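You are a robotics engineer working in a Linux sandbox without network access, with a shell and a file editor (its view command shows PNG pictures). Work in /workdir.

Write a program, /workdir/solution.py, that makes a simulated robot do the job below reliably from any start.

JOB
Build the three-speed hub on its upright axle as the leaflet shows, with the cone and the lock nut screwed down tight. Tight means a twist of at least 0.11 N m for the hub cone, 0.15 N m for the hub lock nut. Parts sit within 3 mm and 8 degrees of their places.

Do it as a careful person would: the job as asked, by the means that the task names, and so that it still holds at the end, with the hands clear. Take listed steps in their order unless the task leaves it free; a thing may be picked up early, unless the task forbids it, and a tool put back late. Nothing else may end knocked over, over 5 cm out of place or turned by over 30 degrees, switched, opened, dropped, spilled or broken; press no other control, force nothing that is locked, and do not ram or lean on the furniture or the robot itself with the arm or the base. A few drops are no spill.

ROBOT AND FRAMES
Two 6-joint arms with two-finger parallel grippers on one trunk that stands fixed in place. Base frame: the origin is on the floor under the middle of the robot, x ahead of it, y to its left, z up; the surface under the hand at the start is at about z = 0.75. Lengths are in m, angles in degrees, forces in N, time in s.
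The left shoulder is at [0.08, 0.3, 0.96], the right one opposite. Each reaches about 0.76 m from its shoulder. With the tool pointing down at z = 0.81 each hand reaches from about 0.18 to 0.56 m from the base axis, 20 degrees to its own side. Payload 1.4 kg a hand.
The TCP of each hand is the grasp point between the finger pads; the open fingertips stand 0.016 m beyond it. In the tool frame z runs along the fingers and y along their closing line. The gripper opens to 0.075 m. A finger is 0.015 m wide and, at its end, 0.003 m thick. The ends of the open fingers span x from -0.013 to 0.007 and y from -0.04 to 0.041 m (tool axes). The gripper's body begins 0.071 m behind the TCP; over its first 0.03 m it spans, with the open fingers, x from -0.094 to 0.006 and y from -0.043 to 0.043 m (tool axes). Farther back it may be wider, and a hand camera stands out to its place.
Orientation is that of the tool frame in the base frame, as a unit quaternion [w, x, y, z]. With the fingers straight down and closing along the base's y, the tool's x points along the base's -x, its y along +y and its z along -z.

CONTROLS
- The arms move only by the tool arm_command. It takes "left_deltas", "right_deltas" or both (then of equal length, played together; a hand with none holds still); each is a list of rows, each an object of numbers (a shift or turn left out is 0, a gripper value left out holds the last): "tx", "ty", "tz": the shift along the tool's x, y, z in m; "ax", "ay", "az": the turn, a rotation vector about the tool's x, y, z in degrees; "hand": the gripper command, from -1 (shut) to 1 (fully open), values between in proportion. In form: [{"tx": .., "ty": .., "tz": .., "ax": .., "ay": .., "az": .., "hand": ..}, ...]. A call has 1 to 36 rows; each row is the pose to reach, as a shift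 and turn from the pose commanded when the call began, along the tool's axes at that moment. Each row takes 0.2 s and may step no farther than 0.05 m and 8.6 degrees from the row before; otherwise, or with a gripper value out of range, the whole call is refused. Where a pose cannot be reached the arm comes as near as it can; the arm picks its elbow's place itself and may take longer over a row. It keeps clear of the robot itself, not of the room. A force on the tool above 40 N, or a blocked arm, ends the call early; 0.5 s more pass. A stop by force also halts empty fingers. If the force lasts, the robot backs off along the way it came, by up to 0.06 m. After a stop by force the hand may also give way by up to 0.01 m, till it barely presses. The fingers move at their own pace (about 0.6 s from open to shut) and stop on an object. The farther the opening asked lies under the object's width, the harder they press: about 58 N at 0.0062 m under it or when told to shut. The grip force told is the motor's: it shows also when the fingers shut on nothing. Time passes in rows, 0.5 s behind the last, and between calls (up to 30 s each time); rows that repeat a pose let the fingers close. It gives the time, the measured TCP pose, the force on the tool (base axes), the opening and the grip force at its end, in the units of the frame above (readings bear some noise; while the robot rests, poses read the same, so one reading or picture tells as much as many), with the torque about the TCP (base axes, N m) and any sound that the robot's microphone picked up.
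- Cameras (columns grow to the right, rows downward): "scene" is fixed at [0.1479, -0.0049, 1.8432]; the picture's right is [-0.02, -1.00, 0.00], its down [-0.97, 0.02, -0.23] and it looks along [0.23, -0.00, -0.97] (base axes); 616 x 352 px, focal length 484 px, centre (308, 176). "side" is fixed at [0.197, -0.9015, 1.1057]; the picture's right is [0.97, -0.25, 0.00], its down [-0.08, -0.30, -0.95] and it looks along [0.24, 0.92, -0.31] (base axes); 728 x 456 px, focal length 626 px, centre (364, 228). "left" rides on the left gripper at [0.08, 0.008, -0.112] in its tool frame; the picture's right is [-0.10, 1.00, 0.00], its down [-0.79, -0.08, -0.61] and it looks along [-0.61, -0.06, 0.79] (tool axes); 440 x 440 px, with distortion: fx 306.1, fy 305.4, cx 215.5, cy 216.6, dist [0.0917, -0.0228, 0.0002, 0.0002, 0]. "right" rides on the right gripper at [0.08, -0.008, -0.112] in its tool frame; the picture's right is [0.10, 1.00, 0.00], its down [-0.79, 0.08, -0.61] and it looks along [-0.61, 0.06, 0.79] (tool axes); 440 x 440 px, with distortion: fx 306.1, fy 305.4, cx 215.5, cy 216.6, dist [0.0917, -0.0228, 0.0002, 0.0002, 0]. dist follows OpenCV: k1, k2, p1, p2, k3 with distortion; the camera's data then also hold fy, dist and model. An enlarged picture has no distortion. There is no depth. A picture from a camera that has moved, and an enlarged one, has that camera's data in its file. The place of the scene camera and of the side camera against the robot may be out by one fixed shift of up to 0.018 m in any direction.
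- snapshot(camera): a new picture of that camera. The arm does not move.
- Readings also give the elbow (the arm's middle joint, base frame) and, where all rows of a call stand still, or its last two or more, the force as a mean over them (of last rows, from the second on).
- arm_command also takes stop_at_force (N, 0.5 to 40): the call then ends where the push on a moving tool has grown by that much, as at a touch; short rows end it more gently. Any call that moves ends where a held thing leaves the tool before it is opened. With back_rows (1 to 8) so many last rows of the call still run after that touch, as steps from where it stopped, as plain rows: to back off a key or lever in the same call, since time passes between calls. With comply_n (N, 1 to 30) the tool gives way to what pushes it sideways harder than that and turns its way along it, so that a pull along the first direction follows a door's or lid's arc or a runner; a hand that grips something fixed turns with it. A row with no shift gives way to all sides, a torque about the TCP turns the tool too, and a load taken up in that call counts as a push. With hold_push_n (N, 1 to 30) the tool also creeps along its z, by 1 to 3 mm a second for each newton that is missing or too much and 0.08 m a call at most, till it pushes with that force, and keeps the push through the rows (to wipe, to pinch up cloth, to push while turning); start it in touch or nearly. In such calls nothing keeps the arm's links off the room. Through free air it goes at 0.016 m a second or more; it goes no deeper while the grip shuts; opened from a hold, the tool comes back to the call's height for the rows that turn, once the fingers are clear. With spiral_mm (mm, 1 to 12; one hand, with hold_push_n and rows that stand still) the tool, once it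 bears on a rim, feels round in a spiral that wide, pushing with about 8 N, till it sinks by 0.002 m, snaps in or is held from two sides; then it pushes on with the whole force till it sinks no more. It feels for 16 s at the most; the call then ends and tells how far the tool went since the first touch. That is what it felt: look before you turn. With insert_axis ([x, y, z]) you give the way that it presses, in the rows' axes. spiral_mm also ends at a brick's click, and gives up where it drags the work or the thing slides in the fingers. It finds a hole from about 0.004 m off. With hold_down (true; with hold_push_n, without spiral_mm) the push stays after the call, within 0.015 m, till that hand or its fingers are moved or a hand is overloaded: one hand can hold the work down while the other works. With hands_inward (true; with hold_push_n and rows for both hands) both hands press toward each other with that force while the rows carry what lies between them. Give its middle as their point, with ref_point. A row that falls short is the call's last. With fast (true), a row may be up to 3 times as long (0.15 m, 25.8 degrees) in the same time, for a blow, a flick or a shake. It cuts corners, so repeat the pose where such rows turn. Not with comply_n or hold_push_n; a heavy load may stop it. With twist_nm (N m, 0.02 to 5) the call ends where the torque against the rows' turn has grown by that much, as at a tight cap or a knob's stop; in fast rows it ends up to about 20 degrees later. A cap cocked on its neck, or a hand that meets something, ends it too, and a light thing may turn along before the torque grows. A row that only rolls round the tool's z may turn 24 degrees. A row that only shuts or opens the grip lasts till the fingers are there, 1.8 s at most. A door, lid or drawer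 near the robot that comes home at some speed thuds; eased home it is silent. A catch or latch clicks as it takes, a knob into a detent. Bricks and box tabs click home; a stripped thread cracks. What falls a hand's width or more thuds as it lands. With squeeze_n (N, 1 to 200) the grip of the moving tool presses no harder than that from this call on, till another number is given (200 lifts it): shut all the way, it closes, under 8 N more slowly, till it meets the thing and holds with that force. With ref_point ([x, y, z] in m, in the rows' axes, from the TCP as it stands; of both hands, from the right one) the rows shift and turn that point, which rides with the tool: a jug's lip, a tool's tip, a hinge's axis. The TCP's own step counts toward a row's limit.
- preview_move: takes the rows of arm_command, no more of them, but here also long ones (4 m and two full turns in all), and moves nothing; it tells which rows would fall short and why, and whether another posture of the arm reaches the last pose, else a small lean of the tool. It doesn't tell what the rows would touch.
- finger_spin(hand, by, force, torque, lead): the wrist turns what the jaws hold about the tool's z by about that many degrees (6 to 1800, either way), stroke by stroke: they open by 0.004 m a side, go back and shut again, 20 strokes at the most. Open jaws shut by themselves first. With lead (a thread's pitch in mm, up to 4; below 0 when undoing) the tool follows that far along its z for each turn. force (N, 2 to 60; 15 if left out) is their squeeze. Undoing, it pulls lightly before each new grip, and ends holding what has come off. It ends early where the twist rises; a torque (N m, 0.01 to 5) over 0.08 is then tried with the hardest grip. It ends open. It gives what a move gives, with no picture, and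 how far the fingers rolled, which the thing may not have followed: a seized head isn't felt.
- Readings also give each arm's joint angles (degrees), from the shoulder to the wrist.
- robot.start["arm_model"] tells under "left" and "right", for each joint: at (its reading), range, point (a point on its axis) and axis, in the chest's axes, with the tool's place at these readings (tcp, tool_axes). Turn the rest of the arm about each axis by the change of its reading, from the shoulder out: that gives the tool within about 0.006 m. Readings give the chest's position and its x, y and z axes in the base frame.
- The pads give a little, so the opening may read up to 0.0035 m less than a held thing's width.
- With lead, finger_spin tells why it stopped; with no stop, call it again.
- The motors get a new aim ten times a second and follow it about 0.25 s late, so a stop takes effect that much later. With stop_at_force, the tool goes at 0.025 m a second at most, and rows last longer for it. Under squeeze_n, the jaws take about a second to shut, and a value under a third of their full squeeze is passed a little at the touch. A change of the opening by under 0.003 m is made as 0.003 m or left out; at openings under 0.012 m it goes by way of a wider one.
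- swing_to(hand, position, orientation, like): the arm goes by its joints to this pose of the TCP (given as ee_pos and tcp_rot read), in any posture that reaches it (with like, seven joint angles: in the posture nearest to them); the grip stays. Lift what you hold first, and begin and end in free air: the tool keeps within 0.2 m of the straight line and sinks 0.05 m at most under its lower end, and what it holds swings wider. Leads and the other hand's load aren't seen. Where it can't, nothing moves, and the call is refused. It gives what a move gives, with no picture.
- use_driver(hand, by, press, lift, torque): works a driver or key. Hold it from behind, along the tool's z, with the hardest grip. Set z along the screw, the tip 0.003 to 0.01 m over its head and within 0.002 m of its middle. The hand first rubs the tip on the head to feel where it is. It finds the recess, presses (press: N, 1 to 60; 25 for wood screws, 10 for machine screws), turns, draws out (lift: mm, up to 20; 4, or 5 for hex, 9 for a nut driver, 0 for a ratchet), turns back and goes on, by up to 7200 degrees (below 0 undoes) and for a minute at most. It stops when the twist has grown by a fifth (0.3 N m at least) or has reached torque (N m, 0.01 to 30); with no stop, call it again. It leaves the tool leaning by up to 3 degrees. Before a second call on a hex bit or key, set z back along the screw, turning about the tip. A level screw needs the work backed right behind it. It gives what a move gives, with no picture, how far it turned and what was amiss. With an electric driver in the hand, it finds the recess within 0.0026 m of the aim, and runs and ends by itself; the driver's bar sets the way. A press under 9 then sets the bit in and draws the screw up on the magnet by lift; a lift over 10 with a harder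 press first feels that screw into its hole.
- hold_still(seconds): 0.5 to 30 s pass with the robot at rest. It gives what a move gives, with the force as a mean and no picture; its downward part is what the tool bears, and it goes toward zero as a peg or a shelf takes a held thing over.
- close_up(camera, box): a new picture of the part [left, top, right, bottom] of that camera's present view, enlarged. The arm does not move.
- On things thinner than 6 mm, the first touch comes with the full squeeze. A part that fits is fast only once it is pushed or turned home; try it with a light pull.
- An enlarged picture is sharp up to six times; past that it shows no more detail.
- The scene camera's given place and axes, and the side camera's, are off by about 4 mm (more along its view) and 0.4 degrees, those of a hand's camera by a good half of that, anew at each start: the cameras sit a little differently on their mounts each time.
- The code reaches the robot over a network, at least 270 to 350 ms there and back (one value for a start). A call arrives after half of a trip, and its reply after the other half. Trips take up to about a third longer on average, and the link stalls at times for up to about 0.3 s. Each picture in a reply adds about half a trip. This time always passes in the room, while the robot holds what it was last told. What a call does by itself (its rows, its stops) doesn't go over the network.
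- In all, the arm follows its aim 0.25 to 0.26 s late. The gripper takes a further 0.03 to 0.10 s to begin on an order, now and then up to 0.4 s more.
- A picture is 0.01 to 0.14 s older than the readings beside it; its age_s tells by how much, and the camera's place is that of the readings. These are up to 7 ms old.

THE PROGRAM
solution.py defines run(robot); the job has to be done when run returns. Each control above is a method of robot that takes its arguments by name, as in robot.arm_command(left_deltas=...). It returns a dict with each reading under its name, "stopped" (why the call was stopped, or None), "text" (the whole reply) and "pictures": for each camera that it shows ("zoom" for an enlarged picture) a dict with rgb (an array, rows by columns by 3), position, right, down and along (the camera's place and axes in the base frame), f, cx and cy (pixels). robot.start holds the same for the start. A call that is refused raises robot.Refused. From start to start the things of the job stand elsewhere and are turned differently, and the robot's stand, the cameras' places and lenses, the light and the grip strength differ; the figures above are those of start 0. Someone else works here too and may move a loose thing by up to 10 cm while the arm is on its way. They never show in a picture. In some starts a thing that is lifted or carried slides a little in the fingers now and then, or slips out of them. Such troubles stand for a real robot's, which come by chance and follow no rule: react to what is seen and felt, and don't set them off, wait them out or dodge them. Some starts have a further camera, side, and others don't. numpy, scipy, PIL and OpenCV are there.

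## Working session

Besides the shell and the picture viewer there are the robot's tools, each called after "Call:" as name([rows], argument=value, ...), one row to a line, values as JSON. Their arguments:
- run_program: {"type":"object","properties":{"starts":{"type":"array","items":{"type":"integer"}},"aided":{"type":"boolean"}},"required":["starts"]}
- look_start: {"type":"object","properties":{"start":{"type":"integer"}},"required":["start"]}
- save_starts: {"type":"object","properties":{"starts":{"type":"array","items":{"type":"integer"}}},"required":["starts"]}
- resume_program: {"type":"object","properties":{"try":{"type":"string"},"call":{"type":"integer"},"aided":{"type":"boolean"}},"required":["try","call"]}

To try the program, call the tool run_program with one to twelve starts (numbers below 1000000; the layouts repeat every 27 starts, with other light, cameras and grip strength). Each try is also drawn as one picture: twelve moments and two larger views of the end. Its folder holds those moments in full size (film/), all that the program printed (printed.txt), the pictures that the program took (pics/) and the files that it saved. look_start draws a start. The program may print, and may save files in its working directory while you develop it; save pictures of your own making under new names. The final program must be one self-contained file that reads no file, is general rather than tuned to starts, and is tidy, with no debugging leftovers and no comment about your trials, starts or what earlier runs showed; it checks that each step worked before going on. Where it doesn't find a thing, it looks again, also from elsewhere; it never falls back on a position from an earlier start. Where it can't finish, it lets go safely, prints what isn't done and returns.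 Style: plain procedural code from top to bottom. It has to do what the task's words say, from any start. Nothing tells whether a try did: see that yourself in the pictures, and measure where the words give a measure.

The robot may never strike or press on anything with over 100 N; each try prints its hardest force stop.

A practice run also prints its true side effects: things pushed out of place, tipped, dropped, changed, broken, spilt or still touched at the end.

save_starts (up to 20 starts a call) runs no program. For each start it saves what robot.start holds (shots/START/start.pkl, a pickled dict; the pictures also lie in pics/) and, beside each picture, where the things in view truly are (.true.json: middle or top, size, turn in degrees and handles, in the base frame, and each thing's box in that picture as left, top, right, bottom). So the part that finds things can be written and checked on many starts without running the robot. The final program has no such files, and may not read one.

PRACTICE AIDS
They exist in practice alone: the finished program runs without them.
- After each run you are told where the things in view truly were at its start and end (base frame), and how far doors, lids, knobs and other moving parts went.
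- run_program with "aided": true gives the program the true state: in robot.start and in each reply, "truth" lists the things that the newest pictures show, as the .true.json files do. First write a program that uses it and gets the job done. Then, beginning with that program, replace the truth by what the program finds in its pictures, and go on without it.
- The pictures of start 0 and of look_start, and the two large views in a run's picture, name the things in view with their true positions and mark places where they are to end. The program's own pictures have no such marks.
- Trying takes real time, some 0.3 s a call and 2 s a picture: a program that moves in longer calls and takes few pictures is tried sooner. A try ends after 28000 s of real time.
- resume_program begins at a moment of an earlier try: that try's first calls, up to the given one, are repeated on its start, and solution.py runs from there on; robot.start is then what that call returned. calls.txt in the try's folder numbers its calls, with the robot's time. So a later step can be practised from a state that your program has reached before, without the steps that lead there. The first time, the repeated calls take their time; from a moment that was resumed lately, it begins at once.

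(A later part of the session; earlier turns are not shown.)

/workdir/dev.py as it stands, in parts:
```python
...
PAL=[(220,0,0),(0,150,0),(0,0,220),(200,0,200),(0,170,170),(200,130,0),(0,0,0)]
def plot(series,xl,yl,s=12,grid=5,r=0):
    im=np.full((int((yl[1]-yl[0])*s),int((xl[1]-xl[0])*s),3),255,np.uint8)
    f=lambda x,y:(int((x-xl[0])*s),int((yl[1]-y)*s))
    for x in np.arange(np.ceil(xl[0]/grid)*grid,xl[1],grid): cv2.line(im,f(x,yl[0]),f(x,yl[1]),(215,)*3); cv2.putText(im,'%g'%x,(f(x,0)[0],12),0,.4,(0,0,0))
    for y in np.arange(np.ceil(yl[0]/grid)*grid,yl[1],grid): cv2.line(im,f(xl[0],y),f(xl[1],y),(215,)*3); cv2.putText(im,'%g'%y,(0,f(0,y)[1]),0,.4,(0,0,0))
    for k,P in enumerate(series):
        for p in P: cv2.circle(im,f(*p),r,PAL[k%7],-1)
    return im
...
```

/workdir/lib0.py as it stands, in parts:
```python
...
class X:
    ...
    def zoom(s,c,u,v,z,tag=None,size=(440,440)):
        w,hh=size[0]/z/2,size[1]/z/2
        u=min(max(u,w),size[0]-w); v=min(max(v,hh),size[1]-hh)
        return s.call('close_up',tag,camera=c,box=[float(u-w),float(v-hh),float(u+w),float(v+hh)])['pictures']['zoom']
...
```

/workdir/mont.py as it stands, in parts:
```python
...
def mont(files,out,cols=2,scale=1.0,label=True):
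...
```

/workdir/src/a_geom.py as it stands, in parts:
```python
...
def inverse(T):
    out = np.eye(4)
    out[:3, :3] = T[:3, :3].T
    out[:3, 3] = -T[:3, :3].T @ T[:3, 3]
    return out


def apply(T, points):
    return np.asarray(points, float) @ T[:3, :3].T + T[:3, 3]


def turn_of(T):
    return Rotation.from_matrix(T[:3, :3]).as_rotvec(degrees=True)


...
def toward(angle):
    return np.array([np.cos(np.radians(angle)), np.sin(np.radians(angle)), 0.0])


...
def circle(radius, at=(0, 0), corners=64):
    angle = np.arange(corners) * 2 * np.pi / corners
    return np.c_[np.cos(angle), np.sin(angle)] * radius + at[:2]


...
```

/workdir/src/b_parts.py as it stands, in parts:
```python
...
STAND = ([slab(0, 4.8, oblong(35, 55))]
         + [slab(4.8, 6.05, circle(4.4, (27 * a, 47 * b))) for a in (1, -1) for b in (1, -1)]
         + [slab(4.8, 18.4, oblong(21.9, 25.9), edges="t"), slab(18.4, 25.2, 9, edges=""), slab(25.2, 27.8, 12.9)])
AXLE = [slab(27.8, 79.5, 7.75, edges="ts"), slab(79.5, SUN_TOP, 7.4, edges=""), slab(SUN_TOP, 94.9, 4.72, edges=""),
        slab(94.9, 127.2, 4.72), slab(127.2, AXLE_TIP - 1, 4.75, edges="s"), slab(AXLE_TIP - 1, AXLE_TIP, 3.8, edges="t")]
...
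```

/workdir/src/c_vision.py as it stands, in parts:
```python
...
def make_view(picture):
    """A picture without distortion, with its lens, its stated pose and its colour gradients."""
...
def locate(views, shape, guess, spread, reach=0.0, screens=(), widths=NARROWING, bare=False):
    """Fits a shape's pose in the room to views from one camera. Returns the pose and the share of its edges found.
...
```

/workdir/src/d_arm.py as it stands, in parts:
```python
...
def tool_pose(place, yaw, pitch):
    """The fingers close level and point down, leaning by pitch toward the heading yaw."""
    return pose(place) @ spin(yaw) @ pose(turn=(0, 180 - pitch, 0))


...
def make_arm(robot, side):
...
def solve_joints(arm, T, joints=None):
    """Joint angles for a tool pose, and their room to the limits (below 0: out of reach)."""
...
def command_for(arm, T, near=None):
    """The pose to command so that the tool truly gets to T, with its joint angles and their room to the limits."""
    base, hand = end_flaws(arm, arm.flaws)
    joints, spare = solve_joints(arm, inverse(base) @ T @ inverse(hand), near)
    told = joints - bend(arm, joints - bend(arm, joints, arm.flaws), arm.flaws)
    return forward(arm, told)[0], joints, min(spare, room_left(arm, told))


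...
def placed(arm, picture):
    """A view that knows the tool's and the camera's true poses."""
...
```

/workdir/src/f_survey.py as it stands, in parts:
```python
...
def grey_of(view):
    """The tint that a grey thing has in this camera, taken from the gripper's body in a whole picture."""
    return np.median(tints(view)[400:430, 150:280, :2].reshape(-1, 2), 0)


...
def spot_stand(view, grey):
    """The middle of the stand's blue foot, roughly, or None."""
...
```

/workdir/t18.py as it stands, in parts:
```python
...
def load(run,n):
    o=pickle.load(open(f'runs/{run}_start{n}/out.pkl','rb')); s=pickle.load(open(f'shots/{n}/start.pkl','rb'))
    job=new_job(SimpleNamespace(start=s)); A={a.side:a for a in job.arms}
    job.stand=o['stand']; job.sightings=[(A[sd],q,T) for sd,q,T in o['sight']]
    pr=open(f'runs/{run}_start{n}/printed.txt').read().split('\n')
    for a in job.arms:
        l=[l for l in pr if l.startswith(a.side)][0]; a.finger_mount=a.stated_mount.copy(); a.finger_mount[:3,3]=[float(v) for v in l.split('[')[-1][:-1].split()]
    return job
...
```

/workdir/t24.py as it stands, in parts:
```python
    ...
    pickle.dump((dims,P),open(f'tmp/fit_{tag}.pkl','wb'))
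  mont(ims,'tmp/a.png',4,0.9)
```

```bash
cd /workdir && cat zdev.py x3.py x4.py dev.py x1.py mont.py
```

```text
# ======== development harness
import pickle, time, os, traceback
np.set_printoptions(precision=2, suppress=True, linewidth=200)
class Tap:
    def __init__(s, robot):
        s.r = robot; s.start = robot.start; s.Refused = robot.Refused; s.n = 0; s.t = robot.start.get('t', 0); s.wall = 0; s.log = []
    def __getattr__(s, name):
        f = getattr(s.r, name)
        def call(**k):
            t = time.time(); s.n += 1
            r = f(**k); s.wall += time.time() - t; s.t = r.get('t', s.t)
            if 'truth' in r and r['truth']: s.truth = r['truth']
            extra = [l for l in r['text'].split('\n') if any(w in l for w in ('sound', 'reach', 'heard', 'click', 'thud', 'crack', 'left the'))]
            if (r['stopped'] or extra) and name != 'preview_move': print('   [call %d %s] stopped=%s %s' % (s.n, name, r['stopped'], extra))
            return r
        return call
def new_job(robot):
    job = SimpleNamespace(arms=[make_arm(robot, s) for s in ('right', 'left')], parts=[], fixed_points=np.zeros((0, 3)), walls=list(TRUNK), stand=None, sightings=[])
    return job
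def slim(view): return dict(rgb=view.rgb, f=view.f, centre=view.centre, stated=view.stated, eye=view.eye, tool=view.tool, side=view.arm.side, width=view.arm.width, mount=view.arm.mount)
NAMES={'large hub ball cage':LARGE_CAGE,'sprocket driver':DRIVER,'brass ball ring':BALL_RING,'red clutch spring':SPRING,'sliding clutch':CLUTCH,'planet carrier':CARRIER,'planet gear':PLANET,'toothed gear ring':GEAR_RING,'pawl plate':PLATE,'blue pawl':PAWL,'hub shell':SHELL,'small hub ball cage':SMALL_CAGE,'hub cone':CONE,'green axle spacer':SPACER,'hub lock nut':NUT}
def fat(d):
    S=d['stated']; v=make_view(dict(rgb=d['rgb'],f=d['f'],cx=d['centre'][0]+.5,cy=d['centre'][1]+.5,right=S[:3,0],down=S[:3,1],along=S[:3,2],position=S[:3,3]/1000))
    v.eye=d['eye']; v.tool=d['tool']; v.hand=(gripper_solids(d['width'],0.8),inverse(d['mount'])); v.side=d['side']; v.arm=SimpleNamespace(width=d['width'],mount=d['mount'],side=d['side']); return v
NOTE=dict(n=0,robot=None)
def overlay(view,items,s=1,cols=((255,0,255),(0,255,255),(255,255,0),(0,255,0))):
    im=(255*(view.rgb/255.)**0.8).astype(np.uint8)
    for k,(shape,T,scr) in enumerate(items):
        p,d=visible_edges(view,shape,T,scr)
        for u in to_pixels(view,apply(T,p)).round().astype(int): im[u[1],u[0]]=cols[k%4]
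    return im
def note(tag,*a):
    r=NOTE['robot']; n=r.n if r else 0
    if tag in('look','hand','anchor'):
        arm,view,kind,seen,found,d=a
        cv2.imwrite(f'n{n:04d}_{tag}.jpg',overlay(view,[(kind.shape,inverse(view.eye)@seen,[view.hand])])[...,::-1]); a=(arm.side,kind.name,round(found,2),d)
    if tag=='measure':
        E,x,f=a; h=len(E)//2
        cv2.imwrite(f'n{n:04d}_{tag}.jpg',np.hstack([overlay(e[0][0],[q[1:] for q in e]) for e in (E[:h],E[h:])])[...,::-1]); a=(x.round(1),f)
    print(n,round(r.t) if r else 0,tag,*[round(v,2) if isinstance(v,float) else v for v in a],flush=True)
def checkpoint(job,name):
    r=job.arms[0].robot; kinds=[p.kind for p in job.parts]
    for a in job.arms: a.robot=None; a.reply={k:v for k,v in a.reply.items() if k!='pictures'}
    for p in job.parts: p.kind=p.kind.name
    pickle.dump((job,r.n,{k:v for k,v in r.start.items()}),open(f'cp_{name}.pkl','wb'))
    for a in job.arms: a.robot=r
    for p,k in zip(job.parts,kinds): p.kind=k
    print('CHECKPOINT',name,'call',r.n,'t',r.t,flush=True)
def restore(robot,path):
    job,robot.n,robot.start=pickle.load(open(path,'rb'))
    for a in job.arms: a.robot=robot
    for p in job.parts: p.kind=[k for k in ORDER if k.name==p.kind][0]
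    return job
def truth_parts(job):
    T=pickle.load(open('/workdir/tmp/truth0.pkl','rb')); off=job.stand[:2,3]-(395.7,-54.5)
    for t in T:
        k=NAMES[t['name']]; P=pose((*np.multiply(t['centre'][:2],1000)+off,750),(0,0,t['yaw']+{PAWL.name:97,NUT.name:-20,DRIVER.name:-12.4,PLANET.name:8.7}.get(k.name,0)))@pose((-k.middle,0,0))
        P=pose({NUT.name:(-1,-4.7,0),CONE.name:(-7,-.5,0)}.get(k.name,(0,0,0)))@P
        job.parts.append(SimpleNamespace(kind=k,pose=P,fitted=False))
    job.walls+=[convex(box((0,1200),(job.stand[1,3]+480,1200),(0,2000))),convex(np.r_[box((578,),(-130,200),(750,)),box((713,),(-130,200),(1015,)),box((900,),(-130,200),(750,))])]
def see_seat(job,w,part,seat):
    k=part.kind; G=pose((*(part.pose if k in(PLANET,PAWL) else job.stand)[:2,3],TABLE+seat),(0,0,heading(part.pose[:,0])))
    v=close_up(w,apply(G,(0,0,k.height/2+5)),max(90,k.height+50)); v.eye=w.bias@v.eye
    scr=screens_near(job,G[:3,3],part)+[(gripper_solids(other_arm(job,w).width,.8),tool_now(other_arm(job,w)))]
    c=[locate([v],k.shape,G@spin(y),(.5,.5,10,1,1,5 if k.period else .01),10,scr) for y in (np.arange(-12,13,6) if k.period else [0])]
    S,f=max(c,key=lambda c:c[1]); note('look',w,v,k,S,f,np.r_[S[:3,3]-job.stand[:3,3],lean_of(S)]); part.pose=S
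def simple(job,kind):
    part=[p for p in job.parts if p.kind is kind and not p.fitted][0]
    way=choose_way(job,part,part.pose,{}); arm=way.arm; w=other_arm(job,arm); H=HEIGHTS[kind.name]
    print('WAY',kind.name,arm.side,way.pitch,way.grip,round(way.yaw),round(way.cost,1))
    watch(job,w) if np.linalg.norm(part.pose[:2,3]-w.post[:2,3])>230 else park(job,w)
    take(job,arm,part,way.grip,way.pitch); watch(job,w); arm.bias=np.eye(4)
    travel(job,arm,seat_for(job,kind,way.yaw,way.grip,H[0]+8)@inverse(arm.grip))
    return part,way,arm,w,H
def plain(job,kind):
    part,way,arm,w,H=simple(job,kind)
    for g in H[:-1]:
        if g!=H[0]: lower(arm,g+4,8)
        line_up(job,arm,g+3.5,0.4 if g==H[-2] else 1.0)
        lower(arm,g-5,2)
    lower(arm,deepest(job,arm,H[-2]-5,H[-1]+1),4)
    let_go(job,arm); part.pose=raised(part.pose,TABLE+H[-1]-part.pose[2,3]); part.fitted=True
    park(job,arm); see_seat(job,w,part,H[-1])
def run(robot):
    cv2.setNumThreads(1)
    robot=Tap(robot); NOTE['robot']=robot; job=new_job(robot); t0=time.time()
    try:
        calibrate(job); truth_parts(job)
        for a in job.arms: a.post=find_post(job,a); print(a.post[:3,3],yaw_of(a.post),pitch_of(a.post))
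        checkpoint(job,'cal')
        for k in ORDER[:6]:
            plain(job,k); checkpoint(job,k.name.split()[-1])
    except Exception: traceback.print_exc()
    print('calls',robot.n,'wall',round(time.time()-t0),'in calls',round(robot.wall),'cpu',round(time.process_time()))
def rd(arm): r=arm.reply; return np.r_[r[arm.side+'_force']], np.r_[r[arm.side+'_ft_torque']], round(arm.width,1), difference(tool_now(arm),arm.aim)
def thread(job,kind):
    part,way,arm,w,H=simple(job,kind)
    line_up(job,arm,AXLE_TIP+3.5,0.35); checkpoint(job,'tip')
    lower(arm,AXLE_TIP-5,1.5); print(np.r_[measure(job,arm)[:3,3]-job.stand[:3,3]],*rd(arm))
    a,b=swing_room(job,arm,1),swing_room(job,arm,-1); print('room',a,b)
    b=min(b,30)
    swing(job,arm,a); print(*rd(arm))
    for k in range(8):
        swing(job,arm,-(a+b),-(a+b)/360*LEAD); print('turned',*rd(arm))
        set_fingers(arm,kind.width+8); swing(job,arm,a+b,step=8); 
        part.pose=pose(job.stand[:3,3]+(0,0,held_height(arm))); arm.held=None; see_seat(job,w,part,part.pose[2,3]-TABLE); arm.held=part
        set_fingers(arm,0); print('shut',*rd(arm))
    let_go(job,arm); park(job,arm); see_seat(job,w,part,AXLE_TIP-5)
def run(robot):
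    cv2.setNumThreads(1)
    robot=Tap(robot); NOTE['robot']=robot; job=new_job(robot); t0=time.time()
    try:
        calibrate(job); truth_parts(job)
        for a in job.arms: a.post=find_post(job,a); print(a.post[:3,3],yaw_of(a.post),pitch_of(a.post))
        checkpoint(job,'cal')
        if os.getcwd().endswith('27'): thread(job,CONE)
        else:
          for k in ORDER[:6]:
            plain(job,k); checkpoint(job,k.name.split()[-1])
    except Exception: traceback.print_exc()
    print('calls',robot.n,'wall',round(time.time()-t0),'in calls',round(robot.wall),'cpu',round(time.process_time()))
def run(robot):
    cv2.setNumThreads(1)
    robot=Tap(robot); NOTE['robot']=robot; job=new_job(robot); rng=np.random.default_rng(0); out=[]
    for a in job.arms:
        a.grey=grey_of(make_view(robot.start['pictures'][a.side])); a.aim=raised(a.aim,50); regain_command(a); park(job,a)
    for a in job.arms:
        az=-a.outward*33
        travel(job,a,tool_pose(a.points[0]*(1,1,0)+(290 if a.side=='right' else 420)*toward(az)+(0,0,990),az,20 if a.side=='right' else 30))
        v=snapshot(a)
        if job.stand is None: sight_stand(job,a,25)
        c=c0=solve_joints(a,a.command)[0]
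        for k in range(60):
            c=c+rng.normal(0,1,6)*np.array([.25,.3,.4,.7,.9,.9])*(1 if k%4 else 2.5)-0.15*(c-c0)
            C=forward(a,c)[0]; st=inverse(a.command)@C; n=(1,3,3)[k%3]
            r=robot.arm_command(**{a.side+'_deltas':[dict(zip(('tx','ty','tz','ax','ay','az'),np.r_[st[:3,3]/1000,turn_of(st)].tolist()))]*n}); a.command=C; take_readings(a,r)
            v=close_up(a,apply(job.stand,(0,0,45)),210)
            S,f=locate([v],STAND+AXLE,job.stand,(5,5,5,2,2,2),14,widths=(3,1.5,.7,.4)) if a.side=='right' else (np.eye(4),0)
            out.append((a.side,n,c,solve_joints(a,v.read)[0],solve_joints(a,a.read)[0],inverse(v.eye)@S,f,v.stated))
        park(job,a)
    pickle.dump(out,open('out.pkl','wb'))
import glob,pickle,sys,json,time
for f in sorted(glob.glob('/workdir/src/*.py')): exec(compile(open(f).read(),f,'exec'))
from mont import mont
np.set_printoptions(precision=2,suppress=True,linewidth=200)
def overlay(view,items,s=2,cols=((255,0,255),(0,255,255),(255,255,0),(0,255,0))):
    im=cv2.resize(view.rgb,None,fx=s,fy=s,interpolation=cv2.INTER_CUBIC)
    for k,(shape,T,scr) in enumerate(items):
        p,d=visible_edges(view,shape,T,scr)
        for u in (to_pixels(view,apply(T,p))+0.5)*s-0.5:
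            im[int(round(u[1])),int(round(u[0]))]=cols[k%4]
            if s>=2: im[int(round(u[1]))+1,int(round(u[0]))]=cols[k%4]
    return im
def loadlog(n): return pickle.load(open(glob.glob(f'/workdir/runs/{n:03d}_*/log.pkl')[0],'rb'))
def zooms(D,tag): return [(e,make_view(e['r']['pictures']['zoom'])) for e in D['log'] if e['name']=='close_up' and e['tag']==tag]
def locate0(view,shape,W,cam=None,reach=40,spread=(8,8,8,3,3,3),screens=()):
    cam=view.stated if cam is None else cam
    T=inverse(cam)@W
    p,d=visible_edges(view,shape,T)
    sh,sc=best_shift(view,*trace(view,T,p,d),reach)
    T=pose(turn=np.degrees([-sh[1]/view.f,sh[0]/view.f,0]))@T
    x,C,f=fit_edges(lambda x:[(view,shape,nudged(T,x),screens)],spread,widths=(8,5,3,1.5,1))
    return nudged(T,x),f[0],C
def refine_dims(build,dims,free,views,poses,widths=(5,3,2,1.5,1,1),prior=1.0,ang=3):
    dims=dict(dims); poses=list(poses); n=len(free)
    for width in widths:
      for it in range(3):
        shape=build(**dims); pert=[build(**{**dims,k:dims[k]+1e-5}) for k in free]
        N=n+6*len(views); H=np.diag(np.r_[[prior**-2]*n,[.01,.01,.01,ang**-2,ang**-2,.1]*len(views)]); g=np.zeros(N); fs=[]
        for i,(v,T) in enumerate(zip(views,poses)):
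            eye=inverse(T)[:3,3]; sp=2.137*T[2,3]/v.f
            p,d=edge_points(shape,eye,sp); px=to_pixels(v,apply(T,p))
            keep=((px>3)&(px<np.array(v.rgb.shape[1::-1])-4)).all(1)&~hidden(shape,p,eye)
            px,nm=trace(v,T,p[keep],d[keep]); off,w=edge_offsets(v,px,nm,width); fs.append(w.mean())
            S=np.zeros((N,keep.sum()))
            for j,s in enumerate(pert):
                pp=edge_points(s,eye,sp)[0]
                if len(pp)==len(p): S[j]=((to_pixels(v,apply(T,pp[keep]))-px)*nm).sum(1)*1e5
            S[np.abs(S)>1e3]=0
            for j in range(6): S[n+6*i+j]=((to_pixels(v,apply(nudged(T,np.eye(6)[j]*1e-3),p[keep]))-px)*nm).sum(1)*1e3
            w=w*0.5/width**2; H+=(S*w)@S.T; g+=(S*w)@off
        x=np.linalg.solve(H,g)
        for j,k in enumerate(free): dims[k]+=x[j]
        poses=[nudged(T,x[n+6*i:n+6*i+6]) for i,T in enumerate(poses)]
    sd=np.sqrt(np.diag(np.linalg.inv(H)))
    print(' '.join('%s=%.2f(%.2f)'%(k,dims[k],sd[j]) for j,k in enumerate(free)),'found',np.array(fs))
    return dims,poses
PAL=[(220,0,0),(0,150,0),(0,0,220),(200,0,200),(0,170,170),(200,130,0),(0,0,0)]
def plot(series,xl,yl,s=12,grid=5,r=0):
    im=np.full((int((yl[1]-yl[0])*s),int((xl[1]-xl[0])*s),3),255,np.uint8)
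    f=lambda x,y:(int((x-xl[0])*s),int((yl[1]-y)*s))
    for x in np.arange(np.ceil(xl[0]/grid)*grid,xl[1],grid): cv2.line(im,f(x,yl[0]),f(x,yl[1]),(215,)*3); cv2.putText(im,'%g'%x,(f(x,0)[0],12),0,.4,(0,0,0))
    for y in np.arange(np.ceil(yl[0]/grid)*grid,yl[1],grid): cv2.line(im,f(xl[0],y),f(xl[1],y),(215,)*3); cv2.putText(im,'%g'%y,(0,f(0,y)[1]),0,.4,(0,0,0))
    for k,P in enumerate(series):
        for p in P: cv2.circle(im,f(*p),r,PAL[k%7],-1)
    return im
def truths(n):
    out=[]
    for f in glob.glob(f'/workdir/shots/{n}/pics/*.true.json'):
        for t in json.load(open(f))['things']:
            if not any(t['name']==o['name'] and np.allclose(t['centre'],o['centre'],atol=.003) for o in out): out.append(t)
    return out
SURVEY=[(200,30,1000,0),(170,0,980,0),(215,-28,1000,0),(260,-60,1000,0),(340,-45,1020,12),(340,-12,1020,12),(330,15,1020,12),(450,5,980,25),(450,-27,980,25)]
def gripper_mask(view):
    mask=np.zeros(view.rgb.shape[:2],np.uint8)
    for solid in gripper_solids(view.arm.width,2.5)[:-1]:
        cv2.fillConvexPoly(mask,cv2.convexHull(to_pixels(view,apply(view.hand[1],solid.corners)).clip(-3000,3000).astype(np.int32)),1)
    return mask>0
def run(robot):
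    cv2.setNumThreads(1)
    robot=Tap(robot); job=new_job(robot); out=dict(survey=[],spots=[]); t0=time.time()
    try:
        calibrate(job)
        r=fit_flaws(job)*(0.7,0.7,0.7,.15,.15,.15)
        print('t',robot.t,'n',len(r),'rms',r.std(0),'stand',job.stand[:2,3],round(heading(job.stand[:,0]),2))
        for a in job.arms: print(a.side,a.flaws,difference(a.mount,a.finger_mount),a.finger_mount[:3,3])
        out['stand']=job.stand; out['grey']={a.side:a.grey for a in job.arms}; out['sight']=[(a.side,q,s) for a,q,s in job.sightings]
        seen=[]
        for arm in job.arms:
            set_fingers(arm,0)
            for r,az,z,p in SURVEY:
                az*=arm.outward
                travel(job,arm,tool_pose(arm.points[0]*(1,1,0)+r*toward(az)+(0,0,z),az,p))
                v=snapshot(arm); out['survey'].append(slim(v))
                t=tints(v)[...,:2]-arm.grey; g=gripper_mask(v)
                d=np.linalg.norm((t-(0.2,0.32))*(1.5,1),axis=2); wood=np.median(t[(d<0.15)&~g],0)
                odd=(np.linalg.norm((t-wood)*(1.5,1),axis=2)>0.17)&~g
                odd=cv2.morphologyEx(cv2.morphologyEx(odd.astype(np.uint8),cv2.MORPH_OPEN,np.ones((2,2))),cv2.MORPH_CLOSE,np.ones((5,5)))
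                n,lab,st,c=cv2.connectedComponentsWithStats(odd); gg=cv2.dilate(g.astype(np.uint8),np.ones((5,5)))>0; gg[:4]=gg[:,:4]=gg[:,-4:]=True
                for k in range(1,n):
                    if not 15<st[k,4]<9000 or gg[lab==k].any(): continue
                    P=on_level(v,st[k,:2]+st[k,2:4]/2,TABLE+8); dist=np.linalg.norm(P-v.eye[:3,3])
                    if not(170<P[0]<780 and abs(P[1])<570) or dist>520 or sum(np.linalg.norm(P-s)<20 for s in seen)>=2: continue
                    if np.linalg.norm(P[:2]-job.stand[:2,3])<30: continue
                    seen.append(P); z=close_up(arm,P,st[k,2:4].max()*dist/306*1.4+15,v.eye); out['spots'].append((len(out['survey'])-1,P,slim(z)))
            park(job,arm)
    except Exception: traceback.print_exc()
    pickle.dump(out,open('out.pkl','wb')); print('calls',robot.n,'wall',round(time.time()-t0),'in calls',round(robot.wall),'cpu',round(time.process_time()),len(out['spots']))
import sys
from PIL import Image, ImageDraw
def mont(files,out,cols=2,scale=1.0,label=True):
    ims=[Image.open(f).convert('RGB') if isinstance(f,str) else Image.fromarray(f) for f in files]
    w=max(i.width for i in ims);h=max(i.height for i in ims)
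    w=int(w*scale);h=int(h*scale)
    rows=(len(ims)+cols-1)//cols
    M=Image.new('RGB',(w*cols,h*rows))
    for k,i in enumerate(ims):
        i=i.resize((int(i.width*scale),int(i.height*scale)),Image.LANCZOS)
        if label and isinstance(files[k],str):
            ImageDraw.Draw(i).text((3,3),files[k].split('/')[-1][:-4],fill=(255,0,255))
        M.paste(i,((k%cols)*w,(k//cols)*h))
    M.save(out)
if __name__=='__main__':
    mont(sys.argv[4:],sys.argv[1],int(sys.argv[2]),float(sys.argv[3]))
```

View /workdir/start0/pics/000_side.png

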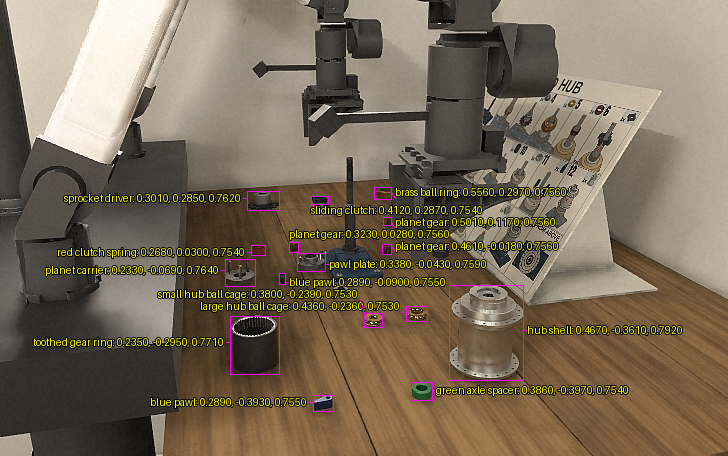

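View /workdir/start0/pics/000_scene.png

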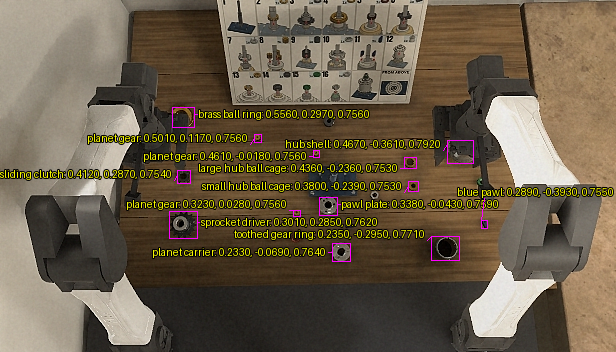

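```bash
cd /workdir && ls runs/015_start0 runs/015_start0/pics | head -40; head -c 1500 runs/015_start0/calls.txt; echo; tail -n 4 runs/015_start0/calls.txt | cut -c1-600; cat runs/015_start0/pics/$(ls runs/015_start0/pics | grep json | tail -1)
```

```text
runs/015_start0:
calls.txt
film
film.png
pics
printed.txt
solution.py

runs/015_start0/pics:
000_left.json
000_left.png
000_right.json
000_right.png
000_scene.json
000_scene.png
000_side.json
000_side.png
007_right.json
007_right.png
008_right.json
008_right.png
009_zoom.json
009_zoom.png
012_zoom.json
012_zoom.png
014_zoom.json
014_zoom.png
016_zoom.json
016_zoom.png
019_zoom.json
019_zoom.png
021_zoom.json
021_zoom.png
023_zoom.json
023_zoom.png
026_zoom.json
026_zoom.png
028_zoom.json
028_zoom.png
030_zoom.json
1 1.1 s swing_to
2 3.0 s arm_command
3 4.1 s swing_to
4 6.0 s arm_command
5 8.6 s arm_command
6 8.9 s snapshot
7 9.4 s snapshot
8 10.1 s close_up
9 11.4 s arm_command
10 11.7 s close_up
11 13.4 s arm_command
12 13.7 s close_up
13 15.4 s arm_command
14 15.7 s close_up
15 17.0 s arm_command
16 17.3 s close_up
17 19.0 s arm_command
18 19.4 s close_up
19 21.1 s arm_command
20 21.4 s close_up
21 22.8 s arm_command
22 23.1 s close_up
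23 24.8 s arm_command
24 25.1 s close_up
25 26.8 s arm_command
26 27.2 s close_up
27 28.5 s arm_command
28 28.8 s close_up
29 30.5 s arm_command
30 30.8 s close_up
31 32.5 s arm_command
32 32.9 s close_up
33 34.1 s arm_command
34 34.5 s close_up
35 36.2 s arm_command
36 36.5 s close_up
37 38.2 s arm_command
38 38.5 s close_up
39 39.8 s arm_command
40 40.2 s close_up
41 41.9 s arm_command
42 42.2 s close_up
43 43.9 s arm_command
44 44.2 s close_up
45 45.5 s arm_command
46 45.8 s close_up
47 47.5 s arm_command
48 47.9 s close_up
49 49.6 s arm_command
50 49.9 s close_up
51 51.2 s arm_command
52 51.5 s close_up
53 53.2 s arm_command
54 53.5 s close_up
55 55.2 s arm_command
56 55.6 s close_up
57 56.9 s arm_command
58 57.2 s close_up
59 58.9 s arm_command
60 59.2 s close_up
61 60.9 s arm_command
62 61.2 s close_up
63 62.6 s arm_command
64 62.9 s close_up
65 64.6 s arm_command
66 64.9 s close_up
67 66.6 s arm_command
68 66.9 s close_up
69 68.3 s arm_command
70 68.7 s close_up
71 70.3 s arm_command
72 70.7 s close_up
73 72.4 s arm_command
74 72.7 s close_up
75
125 121.3 s arm_command
126 121.7 s close_up
127 123.4 s arm_command
128 123.7 s close_up
{"position": [0.2158, -0.1994, 1.0714], "right": [-0.6523, 0.758, -0.0003], "down": [0.357, 0.3076, 0.882], "along": [0.6686, 0.5752, -0.4712], "f": 705.4, "cx": 246.9, "cy": 478.2, "age_s": 0.042}
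```

```bash
cd /workdir && cat > t28.py <<'EOF'
from dev import *
from PIL import Image
def pic(f):
    d=json.load(open(f)); d['rgb']=np.array(Image.open(f[:-4]+'png').convert('RGB')); return d
allD={}
for S in (0,1,3):
    st=pickle.load(open(f'shots/{S}/start.pkl','rb')); R=SimpleNamespace(start=st)
    a=make_arm(R,'right'); az=33
    G=tool_pose(a.points[0]*(1,1,0)+290*toward(az)+(0,0,990),az,20)
    c=c0=solve_joints(a,command_for(a,G)[0])[0]; rng=np.random.default_rng(0)
    fs=sorted(glob.glob(f'runs/015_start{S}/pics/*zoom.json'))[-60:]
    D=[]
    for k,f in enumerate(fs):
        c=c+rng.normal(0,1,6)*np.array([.25,.3,.4,.7,.9,.9])*(1 if k%4 else 2.5)-0.15*(c-c0)
        p=pic(f); v=make_view(p); read=v.stated@inverse(a.stated_mount)
        D.append((c,solve_joints(a,read)[0],(1,3,3)[k%3]))
    C=np.array([d[0] for d in D]); Q=np.array([d[1] for d in D]); N=np.array([d[2] for d in D]); allD[S]=(C,Q,N,c0)
pickle.dump(allD,open('tmp/db.pkl','wb'))
ims=[]
for j in range(6):
    ser=[]
    for S in allD:
        C,Q,N,c0=allD[S]
        ser.append(np.c_[C[1:,j]-Q[:-1,j],Q[1:,j]-Q[:-1,j]])
    L=np.abs(np.concatenate(ser)).max()*0.6
    sc=20/L
    im=plot([s*sc for s in ser],(-20,20),(-20,20),s=12,grid=sc*(0.2 if L<1.6 else 0.5),r=2); cv2.putText(im,'j%d grid %g'%(j,(0.2 if L<1.6 else 0.5)),(30,40),0,.6,(0,0,0)); ims.append(im)
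mont(ims,'tmp/a.png',3)
EOF
python t28.py
```

```text
(no output)
```

View /workdir/tmp/a.png

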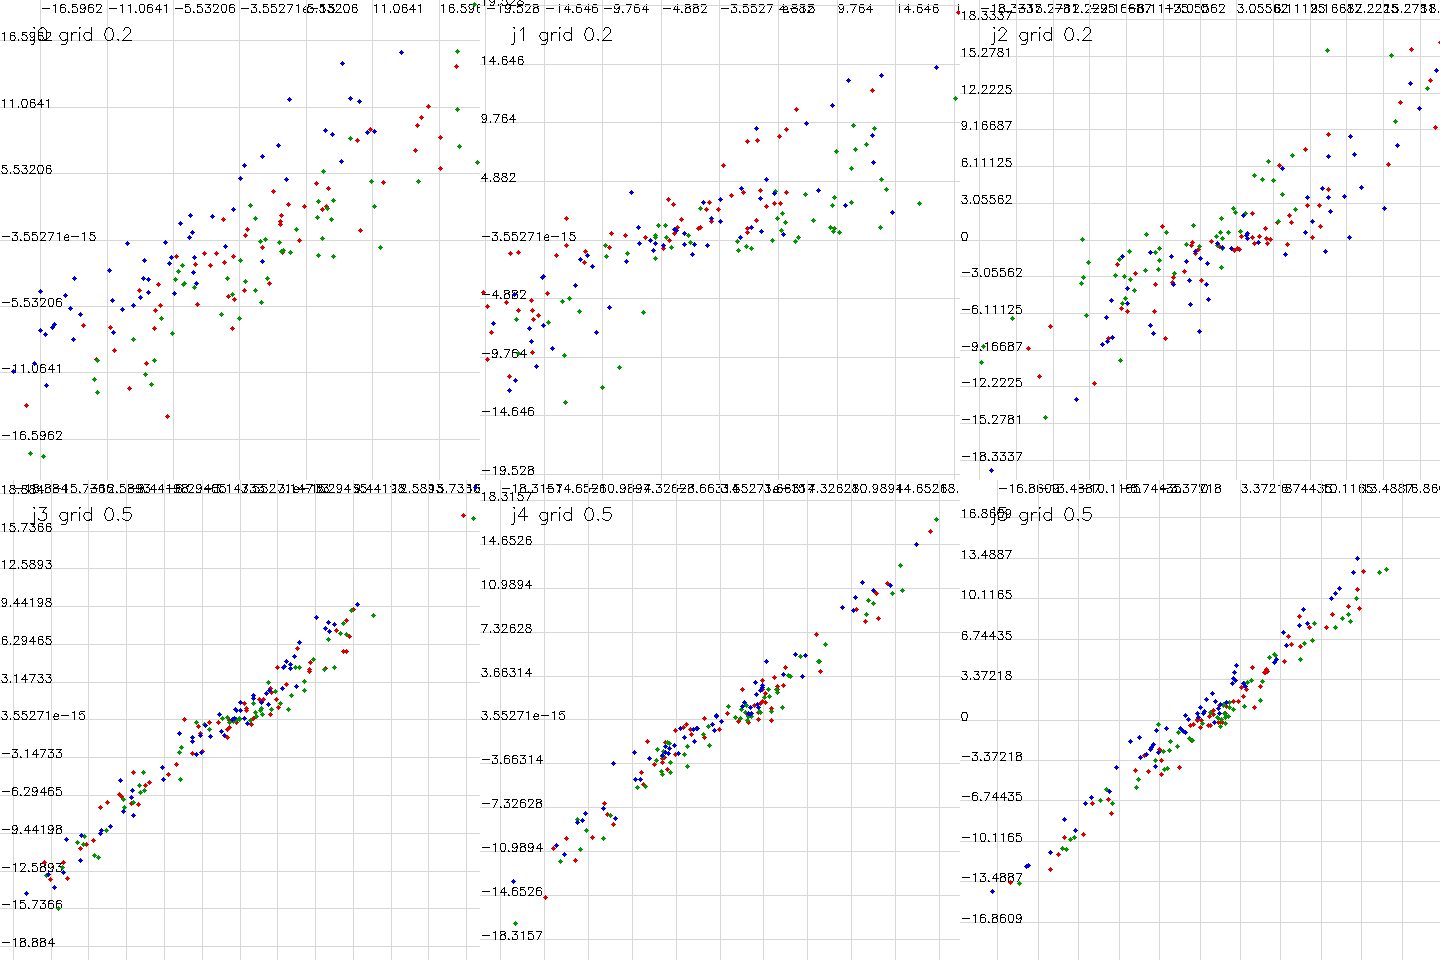

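```bash
cd /workdir && cat > t29.py <<'EOF'
from dev import *
D=pickle.load(open('tmp/db.pkl','rb'))
im=np.full((900,1500,3),255,np.uint8)
for j in range(3):
    for S,col in zip(D,PAL):
        C,Q,N,c0=D[S]
        f=lambda k,v:(int(20+k*24),int(150+300*j-(v-c0[j])*90))
        for k in range(59):
            cv2.line(im,f(k,Q[k,j]),f(k+1,Q[k+1,j]),col,1)
            cv2.line(im,f(k,C[k,j]),f(k+1,C[k+1,j]),(0,0,0),1)
            cv2.circle(im,f(k,C[k,j]),int(N[k]),(0,0,0),-1)
cv2.imwrite('tmp/a.png',im[...,::-1])
from scipy.optimize import least_squares
for S in D:
    C,Q,N,c0=D[S]
    for j in range(6):
        def sim(p):
            b,w,g,h=p; e=C[1:,j]-Q[:-1,j]-b
            return g*(e-np.clip(e,-w,w))+h*np.clip(e,-w,w)-(Q[1:,j]-Q[:-1,j])
        r=least_squares(sim,[0,.2,1,.2]); 
        X=np.c_[C[1:]-Q[:-1],np.ones(59)]; res=r.fun-X@np.linalg.lstsq(X,r.fun,rcond=None)[0]
        X2=np.c_[C[1:,j]-C[:-1,j],C[1:,j]-Q[:-1,j],np.ones(59),(N[1:]==1)*(C[1:,j]-C[:-1,j])]; co=np.linalg.lstsq(X2,r.fun,rcond=None)[0]
        print(S,j,r.x,'rms %.3f'%r.fun.std(),'cross %.3f'%res.std(),'step %.3f'%(r.fun-X2@co).std(),co)
EOF
python t29.py
```

```text
0 0 [0.09 0.28 0.92 0.62] rms 0.100 cross 0.095 step 0.099 [-0.05  0.05 -0.01  0.01]
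0 1 [-0.27  0.25  0.77  0.33] rms 0.095 cross 0.092 step 0.095 [ 0.05 -0.04 -0.01 -0.03]
0 2 [0.21 0.66 1.24 0.53] rms 0.166 cross 0.164 step 0.140 [-0.05  0.14 -0.03 -0.25]
0 3 [-0.12  0.66  1.01  0.5 ] rms 0.167 cross 0.162 step 0.166 [-0.06  0.06  0.01 -0.01]
0 4 [0.05 0.5  0.99 0.44] rms 0.151 cross 0.138 step 0.138 [-0.2   0.19 -0.02 -0.01]
0 5 [0.11 0.14 0.92 0.37] rms 0.127 cross 0.122 step 0.108 [-0.17  0.22 -0.03 -0.08]
1 0 [0.14 0.32 1.1  0.57] rms 0.095 cross 0.088 step 0.090 [-0.16  0.17 -0.02 -0.11]
1 1 [0.03 0.23 0.84 0.11] rms 0.119 cross 0.111 step 0.116 [-0.12  0.09 -0.01  0.02]
1 2 [-0.09  0.2   0.87  0.27] rms 0.179 cross 0.170 step 0.174 [-0.1   0.11  0.01 -0.08]
1 3 [-0.06  0.59  1.06  0.4 ] rms 0.157 cross 0.150 step 0.150 [-0.07  0.09 -0.   -0.05]
1 4 [0.1  0.45 0.99 0.44] rms 0.127 cross 0.114 step 0.126 [-0.06  0.06 -0.    0.  ]
1 5 [0.14 0.19 0.92 0.33] rms 0.133 cross 0.126 step 0.130 [-0.    0.03 -0.   -0.05]
3 0 [-0.16  0.45  1.08  0.73] rms 0.094 cross 0.089 step 0.088 [-0.17  0.12  0.02  0.17]
3 1 [-0.13  0.15  0.69  0.28] rms 0.117 cross 0.108 step 0.117 [-0.02  0.02 -0.   -0.05]
3 2 [0.27 0.67 0.99 0.56] rms 0.150 cross 0.138 step 0.146 [ 0.14 -0.11  0.03 -0.02]
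3 3 [-0.19  0.29  0.94  0.56] rms 0.145 cross 0.133 step 0.141 [-0.1   0.08  0.01  0.04]
3 4 [-0.07  0.56  0.95  0.55] rms 0.122 cross 0.120 step 0.115 [-0.1   0.09  0.02  0.07]
3 5 [-0.13  0.73  1.01  0.7 ] rms 0.115 cross 0.112 step 0.114 [-0.08  0.08  0.01 -0.01]
```

View /workdir/tmp/a.png

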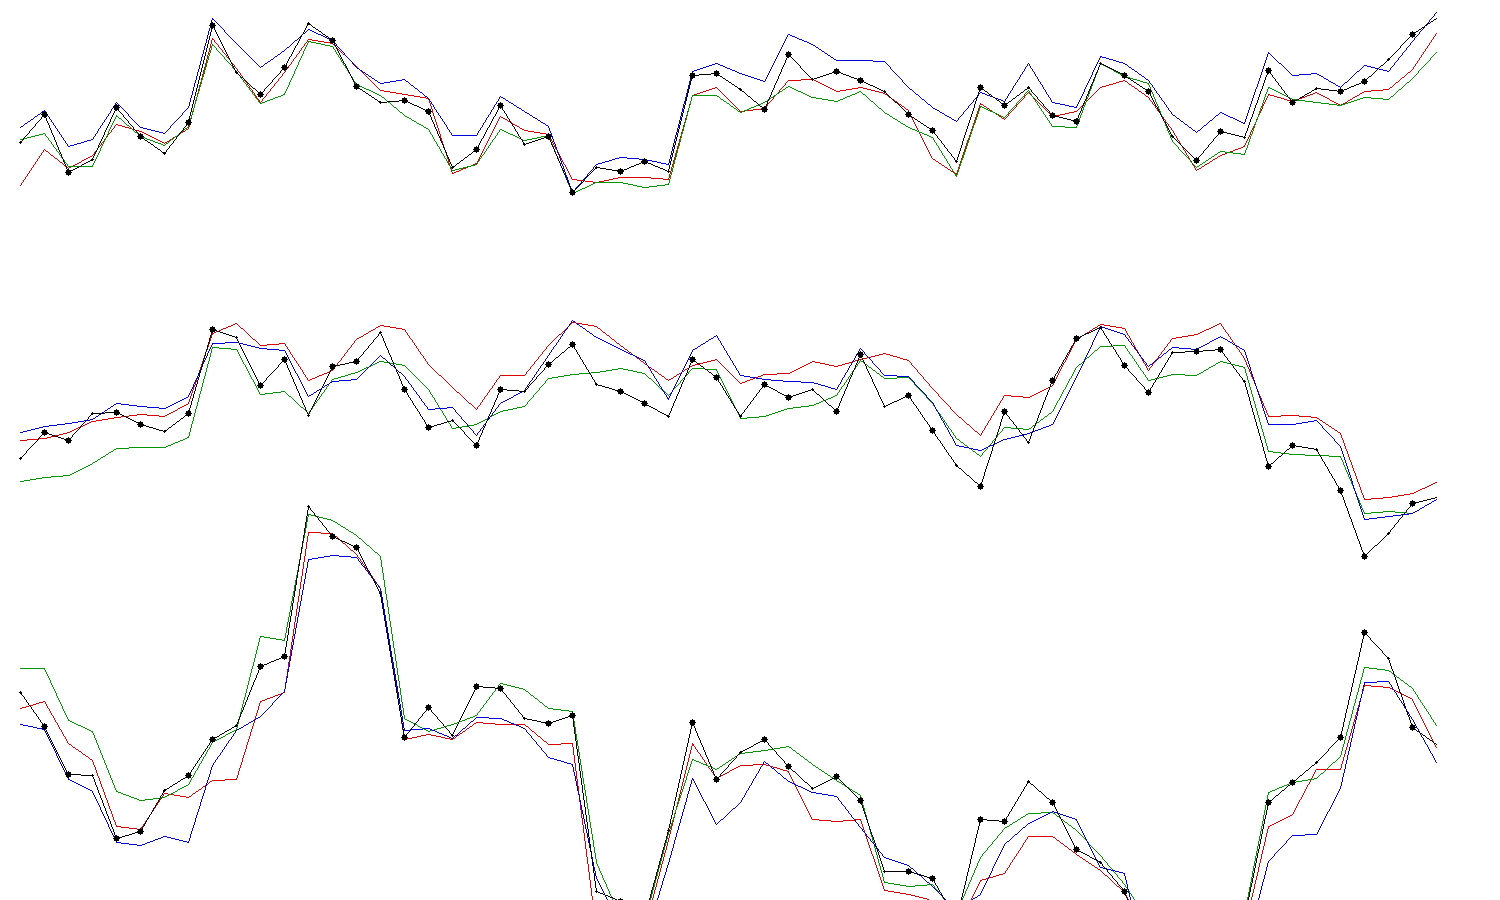

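```bash
cd /workdir && cat > t30.py <<'EOF'
from dev import *
from PIL import Image
def pic(f):
    d=json.load(open(f)); d['rgb']=np.array(Image.open(f[:-4]+'png').convert('RGB')); return d
D=pickle.load(open('tmp/db.pkl','rb'))
S=0
st=pickle.load(open(f'shots/{S}/start.pkl','rb')); R=SimpleNamespace(start=st); a=make_arm(R,'right')
fs=sorted(glob.glob(f'runs/015_start{S}/pics/*zoom.json'))[-60:]
C,Q,N,c0=D[S]
v=placed(a,pic(f'runs/015_start{S}/pics/008_right.json')); G=spot_stand(v,grey_of(v)); G,f=locate([v],STAND+AXLE,G,(25,25,25,3,3,3),25,widths=(6,3,1.5,1)); print(f)
out=[]
for k,f in enumerate(fs):
    v=placed(a,pic(f)); G,fo=locate([v],STAND+AXLE,G,(5,5,5,2,2,2),6,widths=(1.5,.7,.4))
    out.append(np.r_[apply(G,(0,0,45)),turn_of(G),fo,json.load(open(f))['age_s']])
out=np.array(out); m=np.median(out,0); print(out.std(0)); print((out-m)[:16])
E=inverse(v.eye)[:3,:3]; print(((out-m)[:,:3]@E.T).std(0))
pickle.dump(out,open('tmp/db0.pkl','wb'))
X=np.c_[Q-Q.mean(0),np.sign(C-Q),np.ones(60)]; Y=(out-m)[:,:3]@E.T; co=np.linalg.lstsq(X,Y,rcond=None)[0]; print(co.T,(Y-X@co).std(0))
EOF
python t30.py; cat runs/014_start0/printed.txt | cut -c1-170 | head -60
```

```text
0.6951521820152459
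[0.65 1.05 0.38 0.1  0.06 0.15 0.   0.01]
[[-1.37  1.22 -0.    0.07  0.04  0.21 -0.01  0.  ]
 [-1.42  1.   -0.16  0.06  0.03  0.2  -0.01 -0.  ]
 [ 0.01 -0.44 -0.31 -0.01  0.05 -0.06 -0.01  0.01]
 [-0.9   0.45 -0.2   0.01  0.03  0.1   0.   -0.01]
 [-0.65  0.73 -0.22  0.06 -0.    0.1   0.    0.01]
 [-0.01 -0.22 -0.39 -0.05  0.02  0.04 -0.01  0.01]
 [-0.12  0.2  -0.04  0.08  0.   -0.03 -0.    0.  ]
 [-0.93  0.35 -0.27 -0.03  0.02  0.14  0.    0.01]
 [-0.7   0.79  0.18 -0.   -0.02  0.16  0.    0.01]
 [ 0.29 -0.45  0.    0.04  0.02 -0.06 -0.01  0.  ]
 [ 0.21 -0.52 -0.04  0.    0.01 -0.08  0.    0.  ]
 [-0.84  0.7   0.01 -0.02 -0.05  0.17  0.01 -0.  ]
 [-1.14  1.85  0.42  0.1  -0.03  0.15 -0.01  0.02]
 [-1.01  1.26 -0.01  0.04 -0.02  0.13 -0.   -0.01]
 [-0.35  0.75  0.3   0.12 -0.02 -0.05  0.   -0.02]
 [ 0.08 -0.29  0.41  0.05 -0.05 -0.09  0.    0.01]]
[1.1  0.57 0.36]
[[ 0.46  0.04  0.55  0.26 -0.01  0.01  0.27  0.18 -0.04 -0.08 -0.24 -0.09  0.03]
 [ 0.46  0.09  0.09  0.09 -0.21 -0.03  0.05 -0.09 -0.01 -0.03 -0.    0.02 -0.15]
 [ 0.2  -0.03 -0.02 -0.   -0.19 -0.01 -0.01 -0.    0.02 -0.   -0.04 -0.01 -0.08]] [0.56 0.16 0.11]
arrive [ 2.72 -2.04  4.96 -0.33 -0.43 -0.7 ] [-0.3 -0.3  1. ]
  a hold 3 [ 2.62 -2.04  4.96 -0.33 -0.43 -0.7 ] [ 0.1 -0.6  1.1]
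  a hold 3 [ 2.62 -1.94  4.86 -0.33 -0.43 -0.7 ] [-0.7 -0.5  0.9]
  a hold 3 [ 2.52 -1.94  4.86 -0.22 -0.41 -0.66] [-0.2 -0.3  1.3]
  a hold 10 [ 2.42 -1.94  4.76 -0.22 -0.41 -0.66] [-0.4  0.2  0.5]
  a hold 20 [ 2.32 -1.84  4.56 -0.25 -0.3  -0.65] [-0.1  0.2  1.5]
t: 94.1
left_ee_pos: [0.3341, 0.2952, 0.9789]
left_tcp_rot: [0.124, -0.016, 0.992, -0.015]
left_force: [1.0, 0.0, 0.7]
left_mean force: [1.46, -0.22, 0.56]
left_ft_torque: [0.03, 0.04, -0.04]
left_width: 0.075
left_grasp_force: 0.0
left_joint angles: [-0.2, -3.2, 0.0, 107.2, 61.7, 88.5, 1.9]
left_elbow: [0.0651, 0.2999, 1.2239]
right_ee_pos: [0.4423, -0.2393, 0.8364]
right_tcp_rot: [0.339, -0.223, 0.912, 0.054]
right_force: [-0.1, 0.2, 1.5]
right_mean force: [-0.17, -0.18, 1.16]
right_ft_torque: [-0.01, 0.0, -0.01]
right_width: 0.075
right_grasp_force: 0.1
right_joint angles: [6.5, 13.2, 0.0, 132.3, -4.5, 79.6, -17.3]
right_elbow: [0.1399, -0.2911, 1.217]
right joints allow a turn about the tool's z of: [140.0, -100.0]
chest position: [0.0, -0.0, 0.9601]
chest axes: [[1.0, 0.0, 0.0], [0.0, 1.0, 0.0], [0.0, 0.0, 1.0]]
swing [ 1.22 -1.04  2.16 -0.33 -0.32 -0.44] [ 6.3 -0.5  0.2]
  b hold 3 [ 1.12 -1.34  1.96 -0.31 -0.21 -0.54] [ 0.4 -0.6  1.5]
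  b hold 3 [ 1.12 -1.34  1.86 -0.31 -0.21 -0.54] [-0.1 -0.5  1.4]
  b hold 3 [ 1.02 -1.24  1.86 -0.31 -0.21 -0.54] [-0.5  1.   1.4]
  b hold 10 [ 0.92 -1.24  1.76 -0.31 -0.21 -0.54] [ 0.5 -1.   1.2]
  b hold 20 [ 0.62 -1.34  1.76 -0.25 -0.19 -0.4 ] [-0.1  0.2  1.4]
down [ 1.21 -0.53  2.39 -0.24 -0.22 -0.4 ] [ 0.2 -0.5  2.1]
  c hold 3 [ 1.11 -0.43  2.29 -0.24 -0.22 -0.4 ] [ 0.5 -0.2  1.4]
  c hold 3 [ 1.11 -0.43  2.29 -0.24 -0.22 -0.4 ] [0.4 0.2 0.3]
  c hold 3 [ 1.01 -0.43  2.19 -0.24 -0.22 -0.4 ] [ 0.2 -0.5  0.9]
  c hold 10 [ 0.91 -0.23  2.19 -0.24 -0.22 -0.4 ] [ 0.9 -0.2  2. ]
  c hold 20 [ 0.71 -0.23  1.99 -0.31 -0.12 -0.28] [ 0.6 -0.1  0.5]
up [-1.28 -0.14 -3.64  0.02  0.37 -0.14] [ 0.3  0.2 -2. ]
  d hold 3 [-1.18 -0.14 -3.54  0.02  0.37 -0.14] [-0.2  1.2 -1.6]
  d hold 3 [-1.18 -0.14 -3.54  0.02  0.37 -0.14] [-0.1  0.4 -2.4]
  d hold 3 [-1.08 -0.14 -3.44  0.02  0.37 -0.14] [ 0.9  0.1 -1.4]
  d hold 10 [-0.98 -0.14 -3.34  0.02  0.37 -0.14] [ 0.3 -0.1 -0.4]
  d hold 20 [-0.88  0.16 -3.14  0.02  0.37 -0.14] [-0.2  0.2 -1.3]
down [ 1.01  0.47  2.79  0.11 -0.02 -0.13] [-1.   1.   2.2]
  e hold 3 [ 0.91  0.47  2.69  0.11 -0.02 -0.13] [-0.6  0.7  2.8]
  e hold 3 [ 0.91  0.47  2.69  0.11 -0.02 -0.13] [ 0.5 -0.1  1.3]
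  e hold 3 [ 0.81  0.47  2.59  0.11 -0.02 -0.13] [ 0.5 -0.2  2. ]
  e hold 10 [ 0.71  0.37  2.49  0.11 -0.02 -0.13] [0.3 0.2 1.4]
  e hold 20 [ 0.61  0.37  2.39  0.11 -0.02 -0.13] [0.4 0.  1.4]
swing [ 0.51  0.37  2.29  0.11 -0.02 -0.13] [0.4 0.5 1.2]
up shut [-0.13  0.37 -2.97  0.02  0.44 -0.14] [-1.9  0.  -2.1]
  f hold 3 [-0.13  0.47 -2.87 -0.06  0.31 -0.18] [ 0.4  0.3 -1.4]
  f hold 3 [-0.03  0.47 -2.77 -0.06  0.31 -0.18] [-0.5  0.1 -1.4]
  f hold 3 [-0.03  0.47 -2.77 -0.06  0.31 -0.18] [ 0.4 -0.1 -1.1]
  f hold 10 [ 0.07  0.47 -2.57  0.04  0.33 -0.14] [ 0.9  0.7 -0.8]
  f hold 20 [ 0.37  0.37 -2.77  0.04  0.33 -0.14] [ 0.3 -0.3 -0.8]
```

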